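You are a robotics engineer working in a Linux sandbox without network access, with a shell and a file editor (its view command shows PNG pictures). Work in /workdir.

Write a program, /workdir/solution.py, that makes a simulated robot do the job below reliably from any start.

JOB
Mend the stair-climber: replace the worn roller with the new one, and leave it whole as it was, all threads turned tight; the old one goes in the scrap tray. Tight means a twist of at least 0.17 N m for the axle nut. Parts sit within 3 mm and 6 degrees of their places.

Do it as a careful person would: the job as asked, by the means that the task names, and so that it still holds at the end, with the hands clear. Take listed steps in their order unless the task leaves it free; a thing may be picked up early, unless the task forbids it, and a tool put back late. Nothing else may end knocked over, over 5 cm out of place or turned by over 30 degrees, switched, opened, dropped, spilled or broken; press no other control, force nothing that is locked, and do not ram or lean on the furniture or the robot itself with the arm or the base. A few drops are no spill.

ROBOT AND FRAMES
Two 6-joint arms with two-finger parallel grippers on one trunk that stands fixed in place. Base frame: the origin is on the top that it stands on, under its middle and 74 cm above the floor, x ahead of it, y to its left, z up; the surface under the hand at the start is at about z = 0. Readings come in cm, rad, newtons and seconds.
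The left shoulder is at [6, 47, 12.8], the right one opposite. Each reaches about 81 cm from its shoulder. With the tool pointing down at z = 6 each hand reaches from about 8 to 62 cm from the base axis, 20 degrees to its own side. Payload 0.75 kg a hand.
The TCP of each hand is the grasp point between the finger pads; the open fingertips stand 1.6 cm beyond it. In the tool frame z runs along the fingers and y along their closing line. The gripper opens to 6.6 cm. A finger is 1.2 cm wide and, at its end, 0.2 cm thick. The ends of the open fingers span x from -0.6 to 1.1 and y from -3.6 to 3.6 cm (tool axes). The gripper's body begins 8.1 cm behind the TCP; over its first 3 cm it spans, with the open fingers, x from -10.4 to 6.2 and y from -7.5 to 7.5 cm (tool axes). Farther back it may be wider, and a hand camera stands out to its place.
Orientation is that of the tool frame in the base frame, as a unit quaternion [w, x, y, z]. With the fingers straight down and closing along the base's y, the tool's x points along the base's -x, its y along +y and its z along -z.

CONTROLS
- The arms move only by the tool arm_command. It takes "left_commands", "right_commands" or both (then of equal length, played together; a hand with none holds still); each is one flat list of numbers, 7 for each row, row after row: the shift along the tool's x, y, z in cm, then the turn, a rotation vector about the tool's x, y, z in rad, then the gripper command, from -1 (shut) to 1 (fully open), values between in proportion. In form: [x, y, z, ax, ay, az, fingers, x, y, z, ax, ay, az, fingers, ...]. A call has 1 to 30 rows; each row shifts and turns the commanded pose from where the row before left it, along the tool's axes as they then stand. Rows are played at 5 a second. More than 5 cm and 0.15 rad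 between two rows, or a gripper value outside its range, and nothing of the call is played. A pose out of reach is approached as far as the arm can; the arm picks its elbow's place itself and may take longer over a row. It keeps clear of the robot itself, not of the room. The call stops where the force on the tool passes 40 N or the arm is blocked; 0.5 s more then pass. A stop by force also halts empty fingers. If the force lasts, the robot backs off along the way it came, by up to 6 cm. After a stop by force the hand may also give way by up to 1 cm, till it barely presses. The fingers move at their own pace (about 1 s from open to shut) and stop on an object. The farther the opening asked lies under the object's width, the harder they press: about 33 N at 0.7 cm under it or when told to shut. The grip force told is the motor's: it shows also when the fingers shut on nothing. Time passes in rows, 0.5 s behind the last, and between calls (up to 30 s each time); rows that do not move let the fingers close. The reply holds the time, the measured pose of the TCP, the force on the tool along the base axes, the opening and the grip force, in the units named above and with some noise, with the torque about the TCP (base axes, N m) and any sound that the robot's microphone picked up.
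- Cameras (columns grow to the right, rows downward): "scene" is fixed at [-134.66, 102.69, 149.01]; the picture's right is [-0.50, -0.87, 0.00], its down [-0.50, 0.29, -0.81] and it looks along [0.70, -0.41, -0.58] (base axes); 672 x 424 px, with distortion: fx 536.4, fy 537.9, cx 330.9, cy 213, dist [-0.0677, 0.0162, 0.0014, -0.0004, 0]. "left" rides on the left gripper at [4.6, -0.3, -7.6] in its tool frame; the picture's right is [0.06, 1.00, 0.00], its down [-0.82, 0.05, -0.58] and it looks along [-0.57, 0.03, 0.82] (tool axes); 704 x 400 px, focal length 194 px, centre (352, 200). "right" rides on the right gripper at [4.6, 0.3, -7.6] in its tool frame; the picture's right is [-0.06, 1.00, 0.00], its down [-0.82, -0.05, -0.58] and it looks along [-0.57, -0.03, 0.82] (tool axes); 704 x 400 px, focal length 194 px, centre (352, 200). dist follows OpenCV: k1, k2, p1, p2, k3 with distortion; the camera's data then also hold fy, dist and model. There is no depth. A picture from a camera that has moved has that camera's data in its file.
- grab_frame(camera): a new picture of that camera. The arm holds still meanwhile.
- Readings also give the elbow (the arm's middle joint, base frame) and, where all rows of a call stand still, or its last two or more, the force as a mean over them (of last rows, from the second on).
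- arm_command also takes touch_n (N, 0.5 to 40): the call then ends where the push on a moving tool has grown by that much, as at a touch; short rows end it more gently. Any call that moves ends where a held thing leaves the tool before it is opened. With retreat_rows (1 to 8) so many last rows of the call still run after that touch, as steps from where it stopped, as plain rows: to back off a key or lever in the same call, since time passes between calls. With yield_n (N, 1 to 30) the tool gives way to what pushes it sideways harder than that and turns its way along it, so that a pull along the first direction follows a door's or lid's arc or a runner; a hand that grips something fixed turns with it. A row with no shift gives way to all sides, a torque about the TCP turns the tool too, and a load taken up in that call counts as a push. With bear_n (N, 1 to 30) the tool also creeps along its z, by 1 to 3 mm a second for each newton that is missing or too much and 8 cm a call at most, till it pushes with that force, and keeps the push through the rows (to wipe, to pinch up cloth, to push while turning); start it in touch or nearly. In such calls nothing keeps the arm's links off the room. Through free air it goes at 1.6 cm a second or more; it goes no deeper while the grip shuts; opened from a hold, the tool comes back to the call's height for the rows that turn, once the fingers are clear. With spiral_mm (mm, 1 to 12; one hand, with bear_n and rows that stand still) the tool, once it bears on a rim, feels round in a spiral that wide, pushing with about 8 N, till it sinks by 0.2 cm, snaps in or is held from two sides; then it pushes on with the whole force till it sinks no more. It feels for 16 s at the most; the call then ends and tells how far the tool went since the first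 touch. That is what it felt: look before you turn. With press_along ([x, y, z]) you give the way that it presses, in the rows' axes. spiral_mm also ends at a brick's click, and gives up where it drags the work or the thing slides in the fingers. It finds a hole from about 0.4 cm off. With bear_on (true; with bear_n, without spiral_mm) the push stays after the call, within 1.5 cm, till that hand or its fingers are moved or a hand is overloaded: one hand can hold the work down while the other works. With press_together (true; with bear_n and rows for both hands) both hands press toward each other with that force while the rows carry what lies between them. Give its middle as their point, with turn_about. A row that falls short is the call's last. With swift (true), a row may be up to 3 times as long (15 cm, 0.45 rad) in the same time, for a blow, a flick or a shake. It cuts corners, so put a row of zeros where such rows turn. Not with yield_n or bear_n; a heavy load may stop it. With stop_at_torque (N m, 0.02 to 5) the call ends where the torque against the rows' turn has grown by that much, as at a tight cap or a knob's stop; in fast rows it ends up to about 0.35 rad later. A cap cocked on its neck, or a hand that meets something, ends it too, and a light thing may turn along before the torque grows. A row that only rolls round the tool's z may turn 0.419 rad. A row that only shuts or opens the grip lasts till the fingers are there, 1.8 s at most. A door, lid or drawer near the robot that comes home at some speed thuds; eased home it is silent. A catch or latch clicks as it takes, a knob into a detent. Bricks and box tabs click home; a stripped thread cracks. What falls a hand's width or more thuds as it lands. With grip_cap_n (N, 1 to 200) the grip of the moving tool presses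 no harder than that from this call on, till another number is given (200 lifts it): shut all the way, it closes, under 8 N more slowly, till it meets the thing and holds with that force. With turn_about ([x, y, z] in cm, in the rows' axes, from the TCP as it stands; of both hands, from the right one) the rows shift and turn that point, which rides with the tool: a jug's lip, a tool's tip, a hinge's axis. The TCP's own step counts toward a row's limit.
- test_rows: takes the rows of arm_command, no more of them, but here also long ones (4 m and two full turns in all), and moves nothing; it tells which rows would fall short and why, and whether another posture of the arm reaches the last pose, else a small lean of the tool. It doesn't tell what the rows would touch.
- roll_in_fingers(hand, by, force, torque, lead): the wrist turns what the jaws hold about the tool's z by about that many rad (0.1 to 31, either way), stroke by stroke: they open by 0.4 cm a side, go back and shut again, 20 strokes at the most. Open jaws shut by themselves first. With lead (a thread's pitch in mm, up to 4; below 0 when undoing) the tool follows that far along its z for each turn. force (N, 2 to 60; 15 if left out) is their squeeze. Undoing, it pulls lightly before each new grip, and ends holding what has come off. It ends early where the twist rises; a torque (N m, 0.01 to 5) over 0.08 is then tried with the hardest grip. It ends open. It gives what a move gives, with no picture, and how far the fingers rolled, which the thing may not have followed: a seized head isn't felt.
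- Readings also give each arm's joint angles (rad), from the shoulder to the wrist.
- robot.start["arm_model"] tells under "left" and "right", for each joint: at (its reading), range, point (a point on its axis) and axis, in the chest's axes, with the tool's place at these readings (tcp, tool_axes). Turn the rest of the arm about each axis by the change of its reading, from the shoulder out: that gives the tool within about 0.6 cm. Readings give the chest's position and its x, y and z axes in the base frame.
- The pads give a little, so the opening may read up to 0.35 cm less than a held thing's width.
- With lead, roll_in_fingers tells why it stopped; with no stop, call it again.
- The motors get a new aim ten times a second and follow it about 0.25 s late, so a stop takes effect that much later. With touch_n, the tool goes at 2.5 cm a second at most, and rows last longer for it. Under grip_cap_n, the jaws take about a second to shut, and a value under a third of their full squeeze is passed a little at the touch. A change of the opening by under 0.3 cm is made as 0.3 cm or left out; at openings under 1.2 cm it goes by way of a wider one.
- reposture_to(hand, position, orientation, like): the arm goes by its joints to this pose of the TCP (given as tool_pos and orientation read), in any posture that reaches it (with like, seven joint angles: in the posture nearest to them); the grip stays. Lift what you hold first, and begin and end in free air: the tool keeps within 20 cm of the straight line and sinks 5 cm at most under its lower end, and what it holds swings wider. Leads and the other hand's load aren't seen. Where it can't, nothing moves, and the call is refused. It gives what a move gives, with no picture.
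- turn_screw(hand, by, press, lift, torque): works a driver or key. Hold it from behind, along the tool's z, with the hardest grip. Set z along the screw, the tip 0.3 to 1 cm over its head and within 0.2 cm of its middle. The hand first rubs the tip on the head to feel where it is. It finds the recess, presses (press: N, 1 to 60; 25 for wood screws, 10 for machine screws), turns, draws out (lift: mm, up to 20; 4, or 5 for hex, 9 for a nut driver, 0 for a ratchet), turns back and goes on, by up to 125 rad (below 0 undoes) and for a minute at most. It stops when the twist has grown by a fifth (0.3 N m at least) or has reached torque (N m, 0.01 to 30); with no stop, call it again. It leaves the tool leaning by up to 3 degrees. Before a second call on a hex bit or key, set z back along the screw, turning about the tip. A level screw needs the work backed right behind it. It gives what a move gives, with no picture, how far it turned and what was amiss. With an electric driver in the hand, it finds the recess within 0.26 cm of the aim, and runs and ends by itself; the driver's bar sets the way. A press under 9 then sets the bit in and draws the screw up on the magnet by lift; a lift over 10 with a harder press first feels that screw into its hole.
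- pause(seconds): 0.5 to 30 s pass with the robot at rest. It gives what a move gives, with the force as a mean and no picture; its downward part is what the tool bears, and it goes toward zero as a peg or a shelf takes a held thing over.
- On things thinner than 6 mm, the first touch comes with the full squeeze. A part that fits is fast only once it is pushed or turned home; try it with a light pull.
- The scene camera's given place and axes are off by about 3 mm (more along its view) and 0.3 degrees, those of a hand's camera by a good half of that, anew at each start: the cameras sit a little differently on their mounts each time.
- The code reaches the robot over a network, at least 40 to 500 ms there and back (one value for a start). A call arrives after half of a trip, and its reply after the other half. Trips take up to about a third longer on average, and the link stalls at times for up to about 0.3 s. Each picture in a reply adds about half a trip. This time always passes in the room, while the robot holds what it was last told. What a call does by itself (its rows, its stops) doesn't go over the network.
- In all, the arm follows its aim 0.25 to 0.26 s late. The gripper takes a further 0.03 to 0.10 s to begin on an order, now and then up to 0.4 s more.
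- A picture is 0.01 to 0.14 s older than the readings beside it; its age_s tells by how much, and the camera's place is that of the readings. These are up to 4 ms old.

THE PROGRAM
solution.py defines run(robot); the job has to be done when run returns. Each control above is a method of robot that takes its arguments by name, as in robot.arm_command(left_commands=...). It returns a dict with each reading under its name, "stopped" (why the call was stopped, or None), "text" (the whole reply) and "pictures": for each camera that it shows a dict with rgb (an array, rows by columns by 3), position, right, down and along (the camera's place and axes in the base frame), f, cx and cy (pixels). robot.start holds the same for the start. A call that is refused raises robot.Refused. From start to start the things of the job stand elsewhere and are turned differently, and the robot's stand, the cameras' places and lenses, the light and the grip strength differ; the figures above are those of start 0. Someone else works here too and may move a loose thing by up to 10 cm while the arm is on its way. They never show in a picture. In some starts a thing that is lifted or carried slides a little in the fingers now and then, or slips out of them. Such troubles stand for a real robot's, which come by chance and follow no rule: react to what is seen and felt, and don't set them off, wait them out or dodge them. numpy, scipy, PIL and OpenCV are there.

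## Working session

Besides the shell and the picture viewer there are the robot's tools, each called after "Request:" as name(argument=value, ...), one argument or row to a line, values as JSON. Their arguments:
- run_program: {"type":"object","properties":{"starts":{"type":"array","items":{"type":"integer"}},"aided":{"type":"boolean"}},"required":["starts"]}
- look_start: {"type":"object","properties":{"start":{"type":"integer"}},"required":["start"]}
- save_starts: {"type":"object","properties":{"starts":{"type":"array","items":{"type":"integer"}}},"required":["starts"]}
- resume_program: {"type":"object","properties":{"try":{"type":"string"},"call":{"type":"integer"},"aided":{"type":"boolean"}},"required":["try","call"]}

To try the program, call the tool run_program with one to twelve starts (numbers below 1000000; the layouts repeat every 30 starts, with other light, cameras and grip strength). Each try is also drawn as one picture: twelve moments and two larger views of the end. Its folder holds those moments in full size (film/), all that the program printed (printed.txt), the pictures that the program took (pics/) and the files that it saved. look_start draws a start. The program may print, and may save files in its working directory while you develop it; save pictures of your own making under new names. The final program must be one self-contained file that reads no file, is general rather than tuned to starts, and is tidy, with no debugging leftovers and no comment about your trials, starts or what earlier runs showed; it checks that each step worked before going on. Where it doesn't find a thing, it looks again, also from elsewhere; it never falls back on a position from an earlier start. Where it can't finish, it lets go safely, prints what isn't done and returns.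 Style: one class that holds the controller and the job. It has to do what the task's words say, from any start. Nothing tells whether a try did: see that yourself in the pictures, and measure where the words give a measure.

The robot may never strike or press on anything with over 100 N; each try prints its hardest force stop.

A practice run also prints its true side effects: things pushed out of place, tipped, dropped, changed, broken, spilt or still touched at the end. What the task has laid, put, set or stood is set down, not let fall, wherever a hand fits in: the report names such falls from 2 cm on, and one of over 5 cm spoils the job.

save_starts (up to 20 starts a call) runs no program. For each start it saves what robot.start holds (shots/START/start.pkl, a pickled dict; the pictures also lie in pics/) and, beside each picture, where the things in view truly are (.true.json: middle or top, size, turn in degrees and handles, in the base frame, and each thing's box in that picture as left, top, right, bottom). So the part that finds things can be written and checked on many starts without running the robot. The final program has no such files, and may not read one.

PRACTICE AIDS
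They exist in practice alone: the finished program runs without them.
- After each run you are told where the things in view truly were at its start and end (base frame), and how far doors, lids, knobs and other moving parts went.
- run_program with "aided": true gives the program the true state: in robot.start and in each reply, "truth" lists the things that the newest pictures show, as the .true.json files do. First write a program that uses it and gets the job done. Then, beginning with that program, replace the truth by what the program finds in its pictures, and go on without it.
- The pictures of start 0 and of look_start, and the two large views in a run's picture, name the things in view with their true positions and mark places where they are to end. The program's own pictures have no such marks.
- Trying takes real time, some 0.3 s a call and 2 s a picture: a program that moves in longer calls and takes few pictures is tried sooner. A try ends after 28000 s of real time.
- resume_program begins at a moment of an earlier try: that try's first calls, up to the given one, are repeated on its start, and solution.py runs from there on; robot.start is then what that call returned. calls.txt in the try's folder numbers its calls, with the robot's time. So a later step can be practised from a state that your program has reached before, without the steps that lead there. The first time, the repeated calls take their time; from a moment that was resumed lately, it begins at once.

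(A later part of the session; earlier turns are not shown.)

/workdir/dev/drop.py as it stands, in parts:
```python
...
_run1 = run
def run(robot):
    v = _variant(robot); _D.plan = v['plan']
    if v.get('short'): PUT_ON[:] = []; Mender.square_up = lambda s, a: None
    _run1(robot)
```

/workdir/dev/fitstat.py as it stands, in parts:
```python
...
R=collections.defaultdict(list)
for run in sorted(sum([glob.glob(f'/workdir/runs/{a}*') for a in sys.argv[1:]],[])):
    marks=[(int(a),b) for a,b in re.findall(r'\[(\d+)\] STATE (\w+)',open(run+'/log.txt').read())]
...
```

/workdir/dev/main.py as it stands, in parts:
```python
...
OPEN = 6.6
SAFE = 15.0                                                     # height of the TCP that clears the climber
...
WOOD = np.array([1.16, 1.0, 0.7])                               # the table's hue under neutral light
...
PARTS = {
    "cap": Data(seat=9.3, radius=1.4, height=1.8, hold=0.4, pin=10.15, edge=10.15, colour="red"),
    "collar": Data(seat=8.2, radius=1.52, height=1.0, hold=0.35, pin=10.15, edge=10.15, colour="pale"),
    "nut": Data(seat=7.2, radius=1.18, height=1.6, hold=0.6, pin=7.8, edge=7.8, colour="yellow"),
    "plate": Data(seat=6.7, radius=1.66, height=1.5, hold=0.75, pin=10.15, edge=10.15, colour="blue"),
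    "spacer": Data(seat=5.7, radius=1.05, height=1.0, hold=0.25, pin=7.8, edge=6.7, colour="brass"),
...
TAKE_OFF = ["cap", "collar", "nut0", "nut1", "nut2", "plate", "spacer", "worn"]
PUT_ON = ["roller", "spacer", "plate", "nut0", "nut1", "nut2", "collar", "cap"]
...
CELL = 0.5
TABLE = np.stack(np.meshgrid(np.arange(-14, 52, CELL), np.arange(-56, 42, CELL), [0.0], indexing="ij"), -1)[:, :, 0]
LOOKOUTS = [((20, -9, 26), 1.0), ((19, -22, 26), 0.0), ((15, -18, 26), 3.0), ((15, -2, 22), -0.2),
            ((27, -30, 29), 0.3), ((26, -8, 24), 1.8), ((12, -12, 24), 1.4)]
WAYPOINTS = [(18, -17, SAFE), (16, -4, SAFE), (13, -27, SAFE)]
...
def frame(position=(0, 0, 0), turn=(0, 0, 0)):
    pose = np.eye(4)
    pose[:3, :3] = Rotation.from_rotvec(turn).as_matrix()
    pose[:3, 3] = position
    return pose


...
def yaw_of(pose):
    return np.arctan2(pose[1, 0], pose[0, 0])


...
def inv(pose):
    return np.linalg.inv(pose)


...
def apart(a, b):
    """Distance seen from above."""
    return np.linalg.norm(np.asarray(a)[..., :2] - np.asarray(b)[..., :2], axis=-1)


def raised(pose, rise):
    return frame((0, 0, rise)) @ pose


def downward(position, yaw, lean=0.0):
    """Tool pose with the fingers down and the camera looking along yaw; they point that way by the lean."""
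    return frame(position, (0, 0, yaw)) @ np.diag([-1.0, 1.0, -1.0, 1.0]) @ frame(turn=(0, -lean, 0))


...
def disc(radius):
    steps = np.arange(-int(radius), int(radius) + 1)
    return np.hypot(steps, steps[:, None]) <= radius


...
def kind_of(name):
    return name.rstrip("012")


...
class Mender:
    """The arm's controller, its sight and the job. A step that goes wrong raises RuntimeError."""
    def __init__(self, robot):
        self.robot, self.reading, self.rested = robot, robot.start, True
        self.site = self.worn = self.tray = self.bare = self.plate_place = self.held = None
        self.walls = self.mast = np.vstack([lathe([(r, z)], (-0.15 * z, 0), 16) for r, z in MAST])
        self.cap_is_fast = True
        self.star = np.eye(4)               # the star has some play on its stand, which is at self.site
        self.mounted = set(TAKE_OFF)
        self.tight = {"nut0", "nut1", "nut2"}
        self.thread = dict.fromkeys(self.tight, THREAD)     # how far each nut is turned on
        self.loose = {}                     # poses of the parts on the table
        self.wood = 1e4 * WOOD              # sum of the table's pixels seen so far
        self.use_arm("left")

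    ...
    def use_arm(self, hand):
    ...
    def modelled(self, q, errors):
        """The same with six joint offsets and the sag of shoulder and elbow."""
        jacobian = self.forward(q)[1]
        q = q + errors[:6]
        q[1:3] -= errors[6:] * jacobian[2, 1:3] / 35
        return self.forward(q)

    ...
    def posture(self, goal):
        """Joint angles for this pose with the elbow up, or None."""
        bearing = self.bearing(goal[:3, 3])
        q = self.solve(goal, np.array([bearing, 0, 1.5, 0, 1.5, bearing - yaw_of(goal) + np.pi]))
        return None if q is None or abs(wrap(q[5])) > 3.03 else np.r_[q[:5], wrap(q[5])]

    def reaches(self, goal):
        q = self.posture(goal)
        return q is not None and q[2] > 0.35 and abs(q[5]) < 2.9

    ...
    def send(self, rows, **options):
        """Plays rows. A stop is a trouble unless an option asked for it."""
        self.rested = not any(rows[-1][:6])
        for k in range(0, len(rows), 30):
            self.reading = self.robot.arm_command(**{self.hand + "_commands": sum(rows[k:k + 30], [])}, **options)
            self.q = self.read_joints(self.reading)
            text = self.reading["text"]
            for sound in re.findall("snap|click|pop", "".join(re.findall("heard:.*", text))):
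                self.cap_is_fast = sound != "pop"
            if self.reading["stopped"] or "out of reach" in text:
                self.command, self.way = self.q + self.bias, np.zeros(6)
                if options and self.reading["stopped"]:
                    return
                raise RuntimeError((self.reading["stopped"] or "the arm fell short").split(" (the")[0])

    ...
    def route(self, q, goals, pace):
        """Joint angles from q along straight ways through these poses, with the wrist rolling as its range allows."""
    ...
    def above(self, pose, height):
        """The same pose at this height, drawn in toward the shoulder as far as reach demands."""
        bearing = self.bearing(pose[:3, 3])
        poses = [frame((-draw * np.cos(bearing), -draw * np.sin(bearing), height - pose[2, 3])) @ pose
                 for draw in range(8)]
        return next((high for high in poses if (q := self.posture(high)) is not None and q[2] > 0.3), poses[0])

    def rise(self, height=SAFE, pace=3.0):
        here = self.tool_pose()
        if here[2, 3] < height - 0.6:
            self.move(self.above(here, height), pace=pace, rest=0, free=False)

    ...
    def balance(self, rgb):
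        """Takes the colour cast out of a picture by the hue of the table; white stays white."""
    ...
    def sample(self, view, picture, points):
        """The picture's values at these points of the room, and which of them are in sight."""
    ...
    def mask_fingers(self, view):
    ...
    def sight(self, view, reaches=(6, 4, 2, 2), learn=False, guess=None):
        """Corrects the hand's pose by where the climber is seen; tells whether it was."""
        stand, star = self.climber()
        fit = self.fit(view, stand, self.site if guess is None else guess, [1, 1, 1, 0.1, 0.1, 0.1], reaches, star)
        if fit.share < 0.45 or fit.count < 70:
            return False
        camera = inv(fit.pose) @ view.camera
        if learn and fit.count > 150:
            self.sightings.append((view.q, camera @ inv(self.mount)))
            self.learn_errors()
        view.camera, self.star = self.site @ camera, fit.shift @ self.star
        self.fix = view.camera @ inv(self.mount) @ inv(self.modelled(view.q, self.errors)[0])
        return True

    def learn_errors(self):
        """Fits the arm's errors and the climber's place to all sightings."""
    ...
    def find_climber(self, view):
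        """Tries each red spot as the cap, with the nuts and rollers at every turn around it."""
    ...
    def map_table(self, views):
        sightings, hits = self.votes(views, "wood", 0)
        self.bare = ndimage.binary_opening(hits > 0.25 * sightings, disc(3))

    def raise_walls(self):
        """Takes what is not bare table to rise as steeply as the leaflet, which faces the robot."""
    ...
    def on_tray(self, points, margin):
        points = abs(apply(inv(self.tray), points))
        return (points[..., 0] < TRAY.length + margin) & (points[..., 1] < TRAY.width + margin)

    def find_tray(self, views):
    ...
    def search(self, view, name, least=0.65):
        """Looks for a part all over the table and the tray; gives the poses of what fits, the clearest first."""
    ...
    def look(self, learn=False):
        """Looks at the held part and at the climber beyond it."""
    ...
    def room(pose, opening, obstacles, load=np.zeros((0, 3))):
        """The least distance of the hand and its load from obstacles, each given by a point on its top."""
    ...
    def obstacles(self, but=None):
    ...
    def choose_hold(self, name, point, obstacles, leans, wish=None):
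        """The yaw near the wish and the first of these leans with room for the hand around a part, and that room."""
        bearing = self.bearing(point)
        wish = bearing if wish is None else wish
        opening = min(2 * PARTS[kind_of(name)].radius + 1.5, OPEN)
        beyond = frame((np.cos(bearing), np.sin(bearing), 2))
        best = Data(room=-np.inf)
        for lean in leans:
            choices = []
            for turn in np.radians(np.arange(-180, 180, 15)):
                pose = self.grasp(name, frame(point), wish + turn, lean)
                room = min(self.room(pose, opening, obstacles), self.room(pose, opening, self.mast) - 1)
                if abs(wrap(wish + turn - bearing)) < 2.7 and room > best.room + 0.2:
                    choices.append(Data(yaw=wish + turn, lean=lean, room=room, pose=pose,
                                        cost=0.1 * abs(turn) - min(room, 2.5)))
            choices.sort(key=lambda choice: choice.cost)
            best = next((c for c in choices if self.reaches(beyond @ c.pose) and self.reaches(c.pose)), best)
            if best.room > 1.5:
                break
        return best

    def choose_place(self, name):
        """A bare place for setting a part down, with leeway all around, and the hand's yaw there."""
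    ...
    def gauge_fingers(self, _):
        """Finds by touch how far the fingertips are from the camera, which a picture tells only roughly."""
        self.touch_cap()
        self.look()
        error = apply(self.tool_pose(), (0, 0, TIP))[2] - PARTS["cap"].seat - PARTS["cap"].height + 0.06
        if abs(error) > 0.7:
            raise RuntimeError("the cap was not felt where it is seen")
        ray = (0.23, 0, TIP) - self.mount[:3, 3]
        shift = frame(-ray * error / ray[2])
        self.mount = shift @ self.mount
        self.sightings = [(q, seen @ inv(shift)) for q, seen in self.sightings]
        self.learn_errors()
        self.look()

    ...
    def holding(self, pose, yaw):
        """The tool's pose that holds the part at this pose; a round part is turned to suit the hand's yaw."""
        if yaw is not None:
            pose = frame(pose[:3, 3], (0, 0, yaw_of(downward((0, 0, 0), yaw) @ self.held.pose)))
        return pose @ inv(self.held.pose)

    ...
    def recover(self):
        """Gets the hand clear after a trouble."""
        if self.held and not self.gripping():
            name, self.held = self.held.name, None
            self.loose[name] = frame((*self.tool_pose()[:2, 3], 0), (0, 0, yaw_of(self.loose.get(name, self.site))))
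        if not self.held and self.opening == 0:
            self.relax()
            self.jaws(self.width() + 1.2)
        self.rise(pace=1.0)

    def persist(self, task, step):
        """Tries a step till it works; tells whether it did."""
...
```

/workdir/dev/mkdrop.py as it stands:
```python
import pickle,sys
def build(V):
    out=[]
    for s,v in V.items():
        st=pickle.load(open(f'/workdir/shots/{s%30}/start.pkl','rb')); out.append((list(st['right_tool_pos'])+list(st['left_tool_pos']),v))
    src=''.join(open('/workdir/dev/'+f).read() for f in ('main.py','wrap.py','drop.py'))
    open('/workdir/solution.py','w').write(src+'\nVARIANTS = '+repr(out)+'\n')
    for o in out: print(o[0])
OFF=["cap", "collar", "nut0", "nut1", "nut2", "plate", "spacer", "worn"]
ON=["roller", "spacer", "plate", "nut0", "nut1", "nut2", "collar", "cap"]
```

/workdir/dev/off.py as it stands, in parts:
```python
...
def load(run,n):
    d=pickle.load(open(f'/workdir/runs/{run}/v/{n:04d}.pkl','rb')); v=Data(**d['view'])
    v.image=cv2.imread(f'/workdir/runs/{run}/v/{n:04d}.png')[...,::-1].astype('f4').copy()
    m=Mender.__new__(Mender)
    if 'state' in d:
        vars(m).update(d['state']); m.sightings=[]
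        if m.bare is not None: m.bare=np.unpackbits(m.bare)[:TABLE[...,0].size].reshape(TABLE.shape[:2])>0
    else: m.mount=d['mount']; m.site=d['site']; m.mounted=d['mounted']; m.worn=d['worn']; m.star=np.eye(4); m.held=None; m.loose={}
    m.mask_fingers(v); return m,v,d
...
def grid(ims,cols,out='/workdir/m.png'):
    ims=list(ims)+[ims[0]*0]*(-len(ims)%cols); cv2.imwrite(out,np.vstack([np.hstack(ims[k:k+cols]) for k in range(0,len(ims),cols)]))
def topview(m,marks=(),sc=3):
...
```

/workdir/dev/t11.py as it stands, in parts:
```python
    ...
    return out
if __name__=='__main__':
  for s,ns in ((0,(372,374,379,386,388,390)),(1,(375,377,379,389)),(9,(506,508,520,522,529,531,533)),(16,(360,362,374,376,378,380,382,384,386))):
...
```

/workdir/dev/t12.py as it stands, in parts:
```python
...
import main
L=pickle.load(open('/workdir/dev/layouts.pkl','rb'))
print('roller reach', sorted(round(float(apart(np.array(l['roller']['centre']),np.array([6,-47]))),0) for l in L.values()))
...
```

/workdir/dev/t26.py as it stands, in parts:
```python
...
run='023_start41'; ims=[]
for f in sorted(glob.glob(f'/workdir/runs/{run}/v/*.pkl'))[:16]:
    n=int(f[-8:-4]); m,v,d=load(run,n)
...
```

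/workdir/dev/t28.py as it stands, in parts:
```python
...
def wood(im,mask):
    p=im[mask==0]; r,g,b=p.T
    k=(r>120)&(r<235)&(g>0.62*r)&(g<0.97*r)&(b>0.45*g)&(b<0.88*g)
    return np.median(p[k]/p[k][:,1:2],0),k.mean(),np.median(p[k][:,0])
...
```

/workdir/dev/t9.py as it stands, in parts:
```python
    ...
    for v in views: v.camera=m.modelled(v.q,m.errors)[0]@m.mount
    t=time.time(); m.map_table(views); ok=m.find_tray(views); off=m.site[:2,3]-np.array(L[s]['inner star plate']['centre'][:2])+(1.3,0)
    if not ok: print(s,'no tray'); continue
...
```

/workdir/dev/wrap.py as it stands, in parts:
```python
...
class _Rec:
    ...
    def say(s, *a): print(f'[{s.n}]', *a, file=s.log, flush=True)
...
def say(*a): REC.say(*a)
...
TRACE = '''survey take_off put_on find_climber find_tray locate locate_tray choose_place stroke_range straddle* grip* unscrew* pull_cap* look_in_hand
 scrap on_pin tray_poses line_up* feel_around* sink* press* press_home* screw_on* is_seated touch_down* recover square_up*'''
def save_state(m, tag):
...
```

```bash
cd /workdir/dev
python - <<'E'
s=open('off.py').read()
s=s.replace("if m.bare is not None: m.bare=np.unpackbits(m.bare)[:TABLE[...,0].size].reshape(TABLE.shape[:2])>0",
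"if m.bare is not None:\n            b=np.unpackbits(m.bare)>0; w=TABLE.shape[1]; b=b[:len(b)//w*w].reshape(-1,w); m.bare=np.vstack([np.zeros((TABLE.shape[0]-len(b),w),bool),b])")
open('off.py','w').write(s)
E
cat > t29.py <<'E'
from off import *
import time
L=pickle.load(open('/workdir/dev/layouts.pkl','rb')); ims=[]
class Rb: pass
def replay(run):
    s=int(run.split('start')[1]); fs=[int(f[-8:-4]) for f in sorted(glob.glob(f'/workdir/runs/{run}/v/*.pkl'))]
    rb=Rb(); rb.start=pickle.load(open(f'/workdir/shots/{s%30}/start.pkl','rb')); m=Mender(rb); m.use_arm('right')
    m0=load(run,fs[9])[0]; m.chain=m0.chain; m.errors=m0.errors; m.mount=m0.mount; m.given_mount=m0.given_mount
    views=[load(run,n)[1] for n in fs[:9]]; ok=[]
    for v in views:
        if int(run[:3])<=24: v.image=m.balance(v.image)
    for v in views[:2]:
        m.errors=np.zeros(8); m.fix=np.eye(4); m.star=np.eye(4); ok.append(int(m.find_climber(v) and m.worn==2))
    m.errors=m0.errors; m.site=m0.site; m.worn=2; m.fix=np.eye(4); m.star=np.eye(4)
    for v in views: v.camera=m.modelled(v.q,m.errors)[0]@m.mount
    m.map_table(views); ok.append(int(m.find_tray(views)))
    return s,m,views,ok
if __name__=='__main__':
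  seen=set()
  for d in sorted(sum([glob.glob(f'/workdir/runs/{a}*') for a in sys.argv[1:]],[])):
    run=d.split('/')[-1]
    if run[4:] in seen: continue
    seen.add(run[4:]); t=time.time(); s,m,views,ok=replay(run); T=L[s%30]
    off=m.site[:2,3]-np.array(T['inner star plate']['centre'][:2])+(1.3,0)
    print(s,ok,(WOOD*m.wood[1]/m.wood)[[0,2]],end=' ')
    if not ok[2]: print('no tray'); continue
    m.raise_walls(); found=[p for v in views[::-1] for p in m.search(v,'roller')]
    print('roller',[round(float(apart(p[:3,3],off+T['roller']['centre'][:2])),1) for p in found],end=' ')
    if not found: print(); continue
    m.loose['roller']=found[0]; m.bare|=apart(TABLE,found[0][:3,3])<4.5; m.raise_walls()
    m.plate_place=m.choose_place('plate')[0]; marks=[]
    for name in TAKE_OFF[:-1]:
        m.mounted.remove(name); p,y=m.choose_place(name); m.loose[name]=frame(p); marks.append((p,6.5 if name=='plate' else 1.4,y))
    m.mounted.remove('worn')
    H=[m.choose_hold(n,m.loose[n][:3,3],m.obstacles(but=n),(0,0.25,-0.25,0.45,-0.45)) for n in PUT_ON]
    print('holds',' '.join(f'{h.room:.1f}'+(f'/{h.lean}' if h.lean else '') for h in H),round(time.time()-t))
    marks.append((found[0][:3,3],2.8,H[0].yaw)); ims.append(topview(m,marks,1))
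    pickle.dump({k:v for k,v in vars(m).items() if k not in('robot','reading')},open(f'/tmp/m{s}.pkl','wb'))
  grid(ims,7,f'/workdir/m{"" if "021" in sys.argv else "2"}.png')
E
(python t29.py 021 022 > /tmp/a.txt 2>&1 &  python t29.py 023 019 > /tmp/b.txt 2>&1; wait); cat /tmp/a.txt /tmp/b.txt
```

```text
12 [1, 1, 1] [1.02 0.96] roller [0.1, 0.1, 0.1, 0.1, 0.0, 0.1] holds 2.8 2.6 4.2 2.6 3.0 2.8 2.5 3.1 2
13 [1, 1, 1] [1.04 0.98] roller [0.4, 0.3, 0.5] holds 2.8 2.6 6.6 2.3 2.4 3.3 2.8 3.9 2
14 [1, 1, 1] [1.01 0.99] roller [0.2, 0.1, 0.2, 0.1] holds 3.8 2.6 6.1 2.4 2.6 3.0 2.5 2.5 2
17 [1, 1, 1] [1.   0.99] roller [0.3, 0.3, 0.2, 0.3, 0.1, 0.1] holds 2.7 2.6 5.9 2.5 2.9 2.5 2.8 2.6 2
18 [1, 1, 1] [0.98 1.  ] roller [0.3, 0.4, 0.6, 0.1] holds 4.9 4.6 5.2 3.5 2.5 2.6 3.7 2.6 2
19 [1, 1, 1] [1.   0.96] roller [0.1, 0.2, 0.0, 0.1, 0.1] holds 3.0 2.5 4.1 2.4 4.0 2.0 3.1 2.6 2
20 [1, 1, 1] [1.04 0.98] roller [0.1, 0.5, 0.4, 0.6] holds 2.5 2.6 7.1 2.8 2.5 2.7 3.0 2.6 2
21 [1, 1, 1] [0.96 1.01] roller [0.1, 0.2, 0.2, 0.3, 0.2] holds 2.8 2.8 6.3 2.5 3.6 2.7 2.6 3.3 2
22 [1, 1, 1] [1.03 0.99] roller [0.3, 0.4, 0.3, 0.3, 0.4, 0.4] holds 3.3 2.0 6.2 2.5 2.7 2.6 2.6 3.3 2
23 [1, 1, 1] [0.98 1.03] roller [0.1, 0.0] holds 2.5 2.3 6.2 5.0 2.6 2.5 2.4 2.1 2
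24 [1, 1, 1] [0.99 0.99] roller [0.4, 0.7, 0.6, 0.5, 0.6] holds 3.0 2.0 6.2 2.6 2.6 2.5 2.1 2.5 2
25 [1, 1, 1] [1.02 0.97] roller [0.2, 0.5, 0.3, 0.3] holds 2.9 2.6 3.7 2.3 2.4 2.7 2.8 3.1 2
10 [1, 1, 1] [0.95 1.02] roller [0.3, 0.1, 0.2, 0.3] holds 3.8 3.0 4.2 3.7 3.7 4.1 4.2 2.8 2
2 [1, 1, 1] [1.   0.98] roller [0.3, 0.3, 0.4, 0.5, 0.3, 0.2, 0.3, 0.3] holds 2.8 2.5 7.2 2.6 2.8 3.9 2.6 3.0 2
4 [1, 1, 1] [0.99 1.02] roller [0.3, 0.3, 0.4, 0.1, 0.2] holds 3.0 2.6 6.0 2.7 3.4 3.2 3.9 2.9 2
5 [1, 1, 1] [0.95 1.03] roller [0.2, 0.2, 0.0, 0.1, 0.1, 0.1] holds 2.9 2.7 7.2 2.7 2.8 2.8 2.5 2.7 2
6 [1, 1, 1] [0.97 1.06] roller [0.1, 0.1, 0.2, 0.2] holds 3.4 2.6 6.3 2.8 5.0 2.5 2.9 2.6 2
7 [1, 1, 1] [0.98 0.99] roller [0.0, 0.2, 0.0] holds 2.7 2.9 7.3 2.7 2.6 2.6 2.3 3.2 2
0 [1, 1, 1] [1.   0.99] roller [0.1, 0.1, 0.1, 0.1, 0.0] holds 3.1 2.7 6.1 2.9 2.9 2.4 2.5 2.7 2
1 [1, 1, 1] [0.99 1.03] roller [0.1, 0.2, 0.1] holds 3.0 2.6 7.4 2.5 4.2 2.4 2.7 2.9 2
16 [1, 1, 1] [0.94 1.03] roller [0.2, 0.2, 0.1] holds 2.9 2.9 3.7 2.6 2.6 3.1 4.2 3.0 2
3 [1, 1, 1] [1.01 1.03] roller [0.3, 0.1, 0.2, 0.1, 0.2, 0.3] holds 2.7 2.2 5.2 2.5 3.3 2.8 2.6 2.7 2
8 [1, 1, 1] [1.   0.97] roller [0.2, 0.2, 0.2, 0.3] holds 4.0 2.6 5.3 2.7 2.5 2.7 2.7 2.7 2
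9 [1, 1, 1] [0.96 1.06] roller [0.1, 0.2, 0.2, 0.2, 0.1] holds 1.8 2.5 7.6 2.8 2.2 2.9 2.6 2.7 2
10 [1, 1, 1] [0.95 1.02] roller [0.3, 0.2, 0.3, 0.3] holds 3.8 3.0 4.2 3.7 3.7 4.1 4.2 2.8 2
26 [1, 1, 1] [0.99 0.97] roller [0.3, 0.1, 0.1, 0.2, 0.1, 0.1] holds 3.2 2.6 6.0 2.7 2.5 2.5 3.8 2.4 2
27 [1, 1, 1] [0.94 1.03] roller [0.4, 0.4, 0.4, 0.3, 0.4] holds 3.0 2.6 6.7 2.8 2.5 2.8 2.6 2.9 2
28 [1, 1, 1] [0.96 1.03] roller [0.0, 0.1, 0.3, 0.2, 0.1, 0.1, 0.2] holds 3.1 2.8 6.8 2.8 4.1 4.5 2.7 2.5 2
29 [1, 1, 1] [0.99 1.  ] roller [0.3, 0.2, 0.1, 0.3, 0.0, 0.1] holds 2.8 2.1 4.5 2.6 2.5 2.6 2.5 2.5 2
31 [1, 1, 1] [1.02 0.97] roller [0.0, 0.2, 0.2] holds 3.0 2.6 7.4 2.5 4.2 2.4 2.5 2.6 2
33 [1, 1, 1] [0.94 1.05] roller [0.2, 0.2, 0.2, 0.2, 0.1, 0.1] holds 2.8 2.5 5.4 2.6 3.4 2.6 2.6 2.6 2
38 [1, 1, 1] [1.02 0.96] roller [0.2, 0.2, 0.2, 0.2] holds 4.5 2.8 5.2 3.8 2.7 4.7 2.7 2.7 2
39 [1, 1, 1] [1.01 0.95] roller [0.2, 0.2, 0.2, 0.2, 0.1] holds 1.7 2.5 4.4 3.9 3.0 3.3 3.4 3.0 2
41 [1, 1, 1] [0.91 1.03] roller [1.2] holds 3.1 2.7 5.3 2.8 2.7 2.7 2.9 3.3 2
45 [1, 1, 1] [0.98 1.  ] roller [0.2, 0.1, 0.1, 0.2] holds 2.5 1.9 4.0 2.4 2.3 2.7 2.7 2.5 3
```

```bash
cd /workdir/dev; cat > t30.py <<'E'
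from off import *
import collections,time
rng=np.random.default_rng(int(sys.argv[1])); C=collections.Counter(); bad=[]
for f in sorted(glob.glob('/tmp/m*.pkl'))[int(sys.argv[1])::2]:
    m=Mender.__new__(Mender); vars(m).update(pickle.load(open(f,'rb'))); s=f[6:-4]
    free=ndimage.distance_transform_edt(m.bare&~m.on_tray(TABLE,0))*CELL
    for name in PUT_ON:
        home=m.loose[name]; r=6.5 if name=='plate' else PARTS[kind_of(name)].radius; done=0
        for _ in range(30):
            a,d=rng.uniform(0,6.3),rng.uniform(6,10); p=home[:3,3]+d*np.array([np.cos(a),np.sin(a),0])
            i,j=np.unravel_index(apart(TABLE,p).argmin(),free.shape)
            if free[i,j]<r+0.7 or apart(p,(-0.3,0))<5.7+r or any(apart(p,q[:3,3])<r+0.7+(4.5 if o=='plate' else PARTS[kind_of(o)].radius) for o,q in m.loose.items() if o!=name): continue
            m.loose[name]=frame(p); h=m.choose_hold(name,p,m.obstacles(but=name),(0,0.25,-0.25,0.45,-0.45)); key='none' if h.room<0.05 else h.lean
            if key!='none':
                try:
                    q=m.posture(downward(m.site[:3,3]+(0,0,SAFE),1.2)); hover=raised(h.pose,2.6); hi=m.above(hover,SAFE)
                    path=m.route(q,[hi,hover,h.pose,m.above(h.pose,7),m.above(h.pose,SAFE)],3.0)
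                    if abs(h.lean)>0.15:
                        m.held=Data(name=name,pose=inv(h.pose)@frame(p,(0,0,yaw_of(h.pose)))); pt,y=m.choose_place(name); g=m.holding(frame(pt+(0,0,5)),y)
                        path=m.route(path[-1],[m.above(g,SAFE),g,m.holding(frame(pt),y)],3.0)
                except RuntimeError as e: key=(h.lean,str(e)[:20])
                m.held=None
            C[key]+=1
            if key=='none' or isinstance(key,tuple) or h.room<0.6: bad.append((s,name,p[:2].round(1).tolist(),key,round(float(h.room),1),'reach',round(float(apart(p,(6,-47)))),'hub',round(float(apart(p,m.site[:3,3])),1)))
            m.loose[name]=home; done+=1
            if done==2: break
print(C); print(*bad,sep='\n')
E
(python t30.py 0 > /tmp/a.txt 2>&1 &  python t30.py 1 > /tmp/b.txt 2>&1; wait); cat /tmp/a.txt /tmp/b.txt
```

```text
Counter({0: 214, 0.25: 21, -0.25: 11, -0.45: 6, 0.45: 4, (-0.25, 'a way is out of reac'): 1})
('45', 'spacer', [5.2, 5.1], -0.25, 0.5, 'reach', 52, 'hub', 18.7)
('8', 'nut1', [23.8, 6.5], (-0.25, 'a way is out of reac'), 2.2, 'reach', 56, 'hub', 18.3)
Counter({0: 220, -0.25: 24, 0.25: 12, -0.45: 5, 0.45: 1})
```

```bash
cd /workdir/dev; cat > t31.py <<'E'
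from off import *
m=Mender.__new__(Mender); vars(m).update(pickle.load(open('/tmp/m41.pkl','rb'))); v=load('023_start41',30)[1]
def cover(lookouts):
    n=0
    for lo in lookouts:
        v.camera=downward(*lo)@m.mount; m.mask_fingers(v)
        seen=m.sample(v,v.image,TABLE+(0,0,1))[1]&(apart(TABLE,v.camera[:3,3])<1.0*v.camera[2,3])
        n=n+ndimage.binary_erosion(seen,disc(7),border_value=1)
    return n
def show_(n):
    for i in range(TABLE.shape[0]-20,-1,-8): print(f'{TABLE[i,0,0]:5.0f}',''.join(str(n[i,j]) for j in range(TABLE.shape[1]-50,-1,-4)))
    print('      y from',TABLE[0,-50,1],'in steps of -2')
show_(cover(LOOKOUTS))
new=[((27,-36,24),1.9),((7,-22,22),1.6)]
print([m.reaches(downward(*l)) for l in new],[round(m.room(downward(*l),OPEN,m.walls),1) for l in new]); show_(cover(LOOKOUTS+new))
E
python t31.py
```

```text
   42 0000001111111121333333332210000000111
   38 0000111111111223334444333211000111111
   34 0001111222222233333443332111111111111
   30 0122222233333344334443221111111111111
   26 0222345466644454544432221111111222111
   22 1223455676666766655422222222222111100
   18 1123455577777766654433322222221111100
   14 1114454456667776554333322222222221100
   10 0001112333334554443222211111112221100
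    6 0001211111123444442221000011111100000
    2 0011111111112333332111000000000000000
   -2 0001111111022222211110000000000000000
   -6 0000011110222222211111000000000000000
  -10 0000000001111112111111000000000000000
  -14 0000000001111111001000000000000000000
      y from 17.0 in steps of -2
[np.True_, np.True_] [np.float64(10.0), np.float64(10.0)]
   42 0000001111111121333334443321100000111
   38 0000111111111223334444344322100111111
   34 0001111222222233333443343222221111111
   30 0122222233333345556665442222221111111
   26 0222345466644455666654442222222222111
   22 1223455676666767767644443333333211100
   18 1123455577777766766655542233332211100
   14 1114454456778876576554432223333331100
   10 0001112334445665555333321112223331100
    6 0001211112234555553332100012222211000
    2 0011111112223444443222100001111111000
   -2 0001111111132222212221100000000000000
   -6 0000011110222222212222100000000000000
  -10 0000000001111112112222100000000000000
  -14 0000000001111111012111100000000000000
      y from 17.0 in steps of -2
```

```bash
cd /workdir/dev; python - <<'E'
s=open('main.py').read()
def rep(a,b,n=1):
    global s
    assert s.count(a)==n,(s.count(a),a)
    s=s.replace(a,b)
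rep("((12, -12, 24), 1.4)]","((12, -12, 24), 1.4), ((27, -36, 24), 1.9),\n            ((7, -22, 22), 1.6)]")
rep('''        if abs(error) > 0.7:
''','''        self.rise(pace=1.0)
        if abs(error) > 0.7:
''')
rep('''        self.learn_errors()
        self.look()
''','''        self.learn_errors()
''')
rep('''        self.cap_is_fast = True
''','''        self.berth = 1.0                    # the robot refuses poses close to its mast
        self.cap_is_fast = True
''')
rep("self.room(pose, opening, self.mast) - 1)","self.room(pose, opening, self.mast) - self.berth)")
rep('''                self.command, self.way = self.q + self.bias, np.zeros(6)
''','''                self.command, self.way = self.q + self.bias, np.zeros(6)
                self.berth += 0.4 * ("robot's body" in text)
''')
open('main.py','w').write(s)
s=open('wrap.py').read()
s=s.replace("recover square_up*","recover square_up* gauge_fingers* touch_cap*")
open('wrap.py','w').write(s)
s=open('drop.py').read()
s=s.replace("    _run1(robot)","""    if v.get('lean'):
        c0 = Mender.choose_hold; todo = dict(zip(PUT_ON, v['lean']))
        def c(self, name, point, obstacles, leans, wish=None):
            if len(leans) > 1 and name in todo:
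                h = c0(self, name, point, obstacles, [todo.pop(name)], wish); say('LEAN', name, vars(h).get('lean'), h.room)
                if h.room > 0.8: return h
            return c0(self, name, point, obstacles, leans, wish)
        Mender.choose_hold = c
    _run1(robot)""")
open('drop.py','w').write(s)
E
python - <<'E'
import sys; sys.path.insert(0,'/workdir/dev')
from mkdrop import *
V={s:dict(plan={}) for s in (39,45,28,41,10,35,37,30,43)}
V[34]=dict(plan={},lean=[0.45,-0.45,0.25,-0.25,0.45,-0.45,0.25,-0.25])
V[36]=dict(plan={},lean=[-0.25,0.25,-0.45,0.45,-0.25,0.25,-0.45,0.45])
V[32]=dict(plan={('off','nut0'):('lift',2.5),('off','nut2'):('lift',2.5),('off','collar'):('lift',2.0),('off','spacer'):('lift',2.0)})
build(V)
E
cd ..; python -c "import solution"; cp dev/main.py dev/main_v8.py
```

```text
[32.62, -13.78, 26.13, 28.21, 7.09, 30.2]
[24.85, -33.69, 37.03, 30.09, 47.04, 32.61]
[27.31, -35.66, 31.96, 30.03, 46.98, 31.66]
[29.01, -20.3, 28.95, 34.8, 6.86, 25.96]
[33.17, -12.43, 26.11, 32.13, 14.96, 26.13]
[33.55, -25.0, 26.2, 35.02, 5.67, 26.12]
[33.11, -39.49, 33.04, 30.07, 46.97, 32.58]
[35.1, -30.77, 26.25, 39.65, 47.05, 25.77]
[37.35, -31.01, 26.31, 28.92, 2.87, 26.02]
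[27.46, -31.53, 35.9, 28.95, 2.09, 26.02]
[27.02, -22.91, 31.47, 28.88, 2.91, 25.89]
[33.63, -24.87, 26.21, 28.95, 2.45, 25.98]
```

```bash
cd /workdir && ls && wc -l solution.py dev/main.py && tail -30 solution.py
```

```text
dev
m.png
m2.png
pics
runs
shots
solution.py
start0
tr.py
tr2.py
  1672 solution.py
  1542 dev/main.py
  3214 total
    _D.armed = (key, self.tool_pose()[:3, 3].copy(), _D.plan[key]) if key in _D.plan and key not in _D.done else None
def _play(self, commands=(), rest=1):
    if _D.armed and self.held and len(commands):
        key, at, (kind, size) = _D.armed
        for k, c in enumerate(commands):
            p = self.tool_pose(c)[:3, 3]
            if (p[2] - at[2] if kind == 'lift' else apart(p, at)) > size:
                _D.armed = None; _D.done.add(key)
                _play0(self, commands[:k + 1], 0)
                self.opening = min(self.width() + 0.7, OPEN); _play0(self, rest=3); self.opening = 0; _play0(self, rest=3)
                self.snap(); say('DROP', key, kind, size, self.tool_pose()[:3, 3])
                self.command, self.way = self.q + self.bias, np.zeros(6)
                raise RuntimeError('forced drop')
    return _play0(self, commands, rest)
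Mender.play, Mender.grip = _play, _grip
_run1 = run
def run(robot):
    v = _variant(robot); _D.plan = v['plan']
    if v.get('short'): PUT_ON[:] = []; Mender.square_up = lambda s, a: None
    if v.get('lean'):
        c0 = Mender.choose_hold; todo = dict(zip(PUT_ON, v['lean']))
        def c(self, name, point, obstacles, leans, wish=None):
            if len(leans) > 1 and name in todo:
                h = c0(self, name, point, obstacles, [todo.pop(name)], wish); say('LEAN', name, vars(h).get('lean'), h.room)
                if h.room > 0.8: return h
            return c0(self, name, point, obstacles, leans, wish)
        Mender.choose_hold = c
    _run1(robot)

VARIANTS = [([32.62, -13.78, 26.13, 28.21, 7.09, 30.2], {'plan': {}}), ([24.85, -33.69, 37.03, 30.09, 47.04, 32.61], {'plan': {}}), ([27.31, -35.66, 31.96, 30.03, 46.98, 31.66], {'plan': {}}), ([29.01, -20.3, 28.95, 34.8, 6.86, 25.96], {'plan': {}}), ([33.17, -12.43, 26.11, 32.13, 14.96, 26.13], {'plan': {}}), ([33.55, -25.0, 26.2, 35.02, 5.67, 26.12], {'plan': {}}), ([33.11, -39.49, 33.04, 30.07, 46.97, 32.58], {'plan': {}}), ([35.1, -30.77, 26.25, 39.65, 47.05, 25.77], {'plan': {}}), ([37.35, -31.01, 26.31, 28.92, 2.87, 26.02], {'plan': {}}), ([27.46, -31.53, 35.9, 28.95, 2.09, 26.02], {'plan': {}, 'lean': [0.45, -0.45, 0.25, -0.25, 0.45, -0.45, 0.25, -0.25]}), ([27.02, -22.91, 31.47, 28.88, 2.91, 25.89], {'plan': {}, 'lean': [-0.25, 0.25, -0.45, 0.45, -0.25, 0.25, -0.45, 0.45]}), ([33.63, -24.87, 26.21, 28.95, 2.45, 25.98], {'plan': {('off', 'nut0'): ('lift', 2.5), ('off', 'nut2'): ('lift', 2.5), ('off', 'collar'): ('lift', 2.0), ('off', 'spacer'): ('lift', 2.0)}})]
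```

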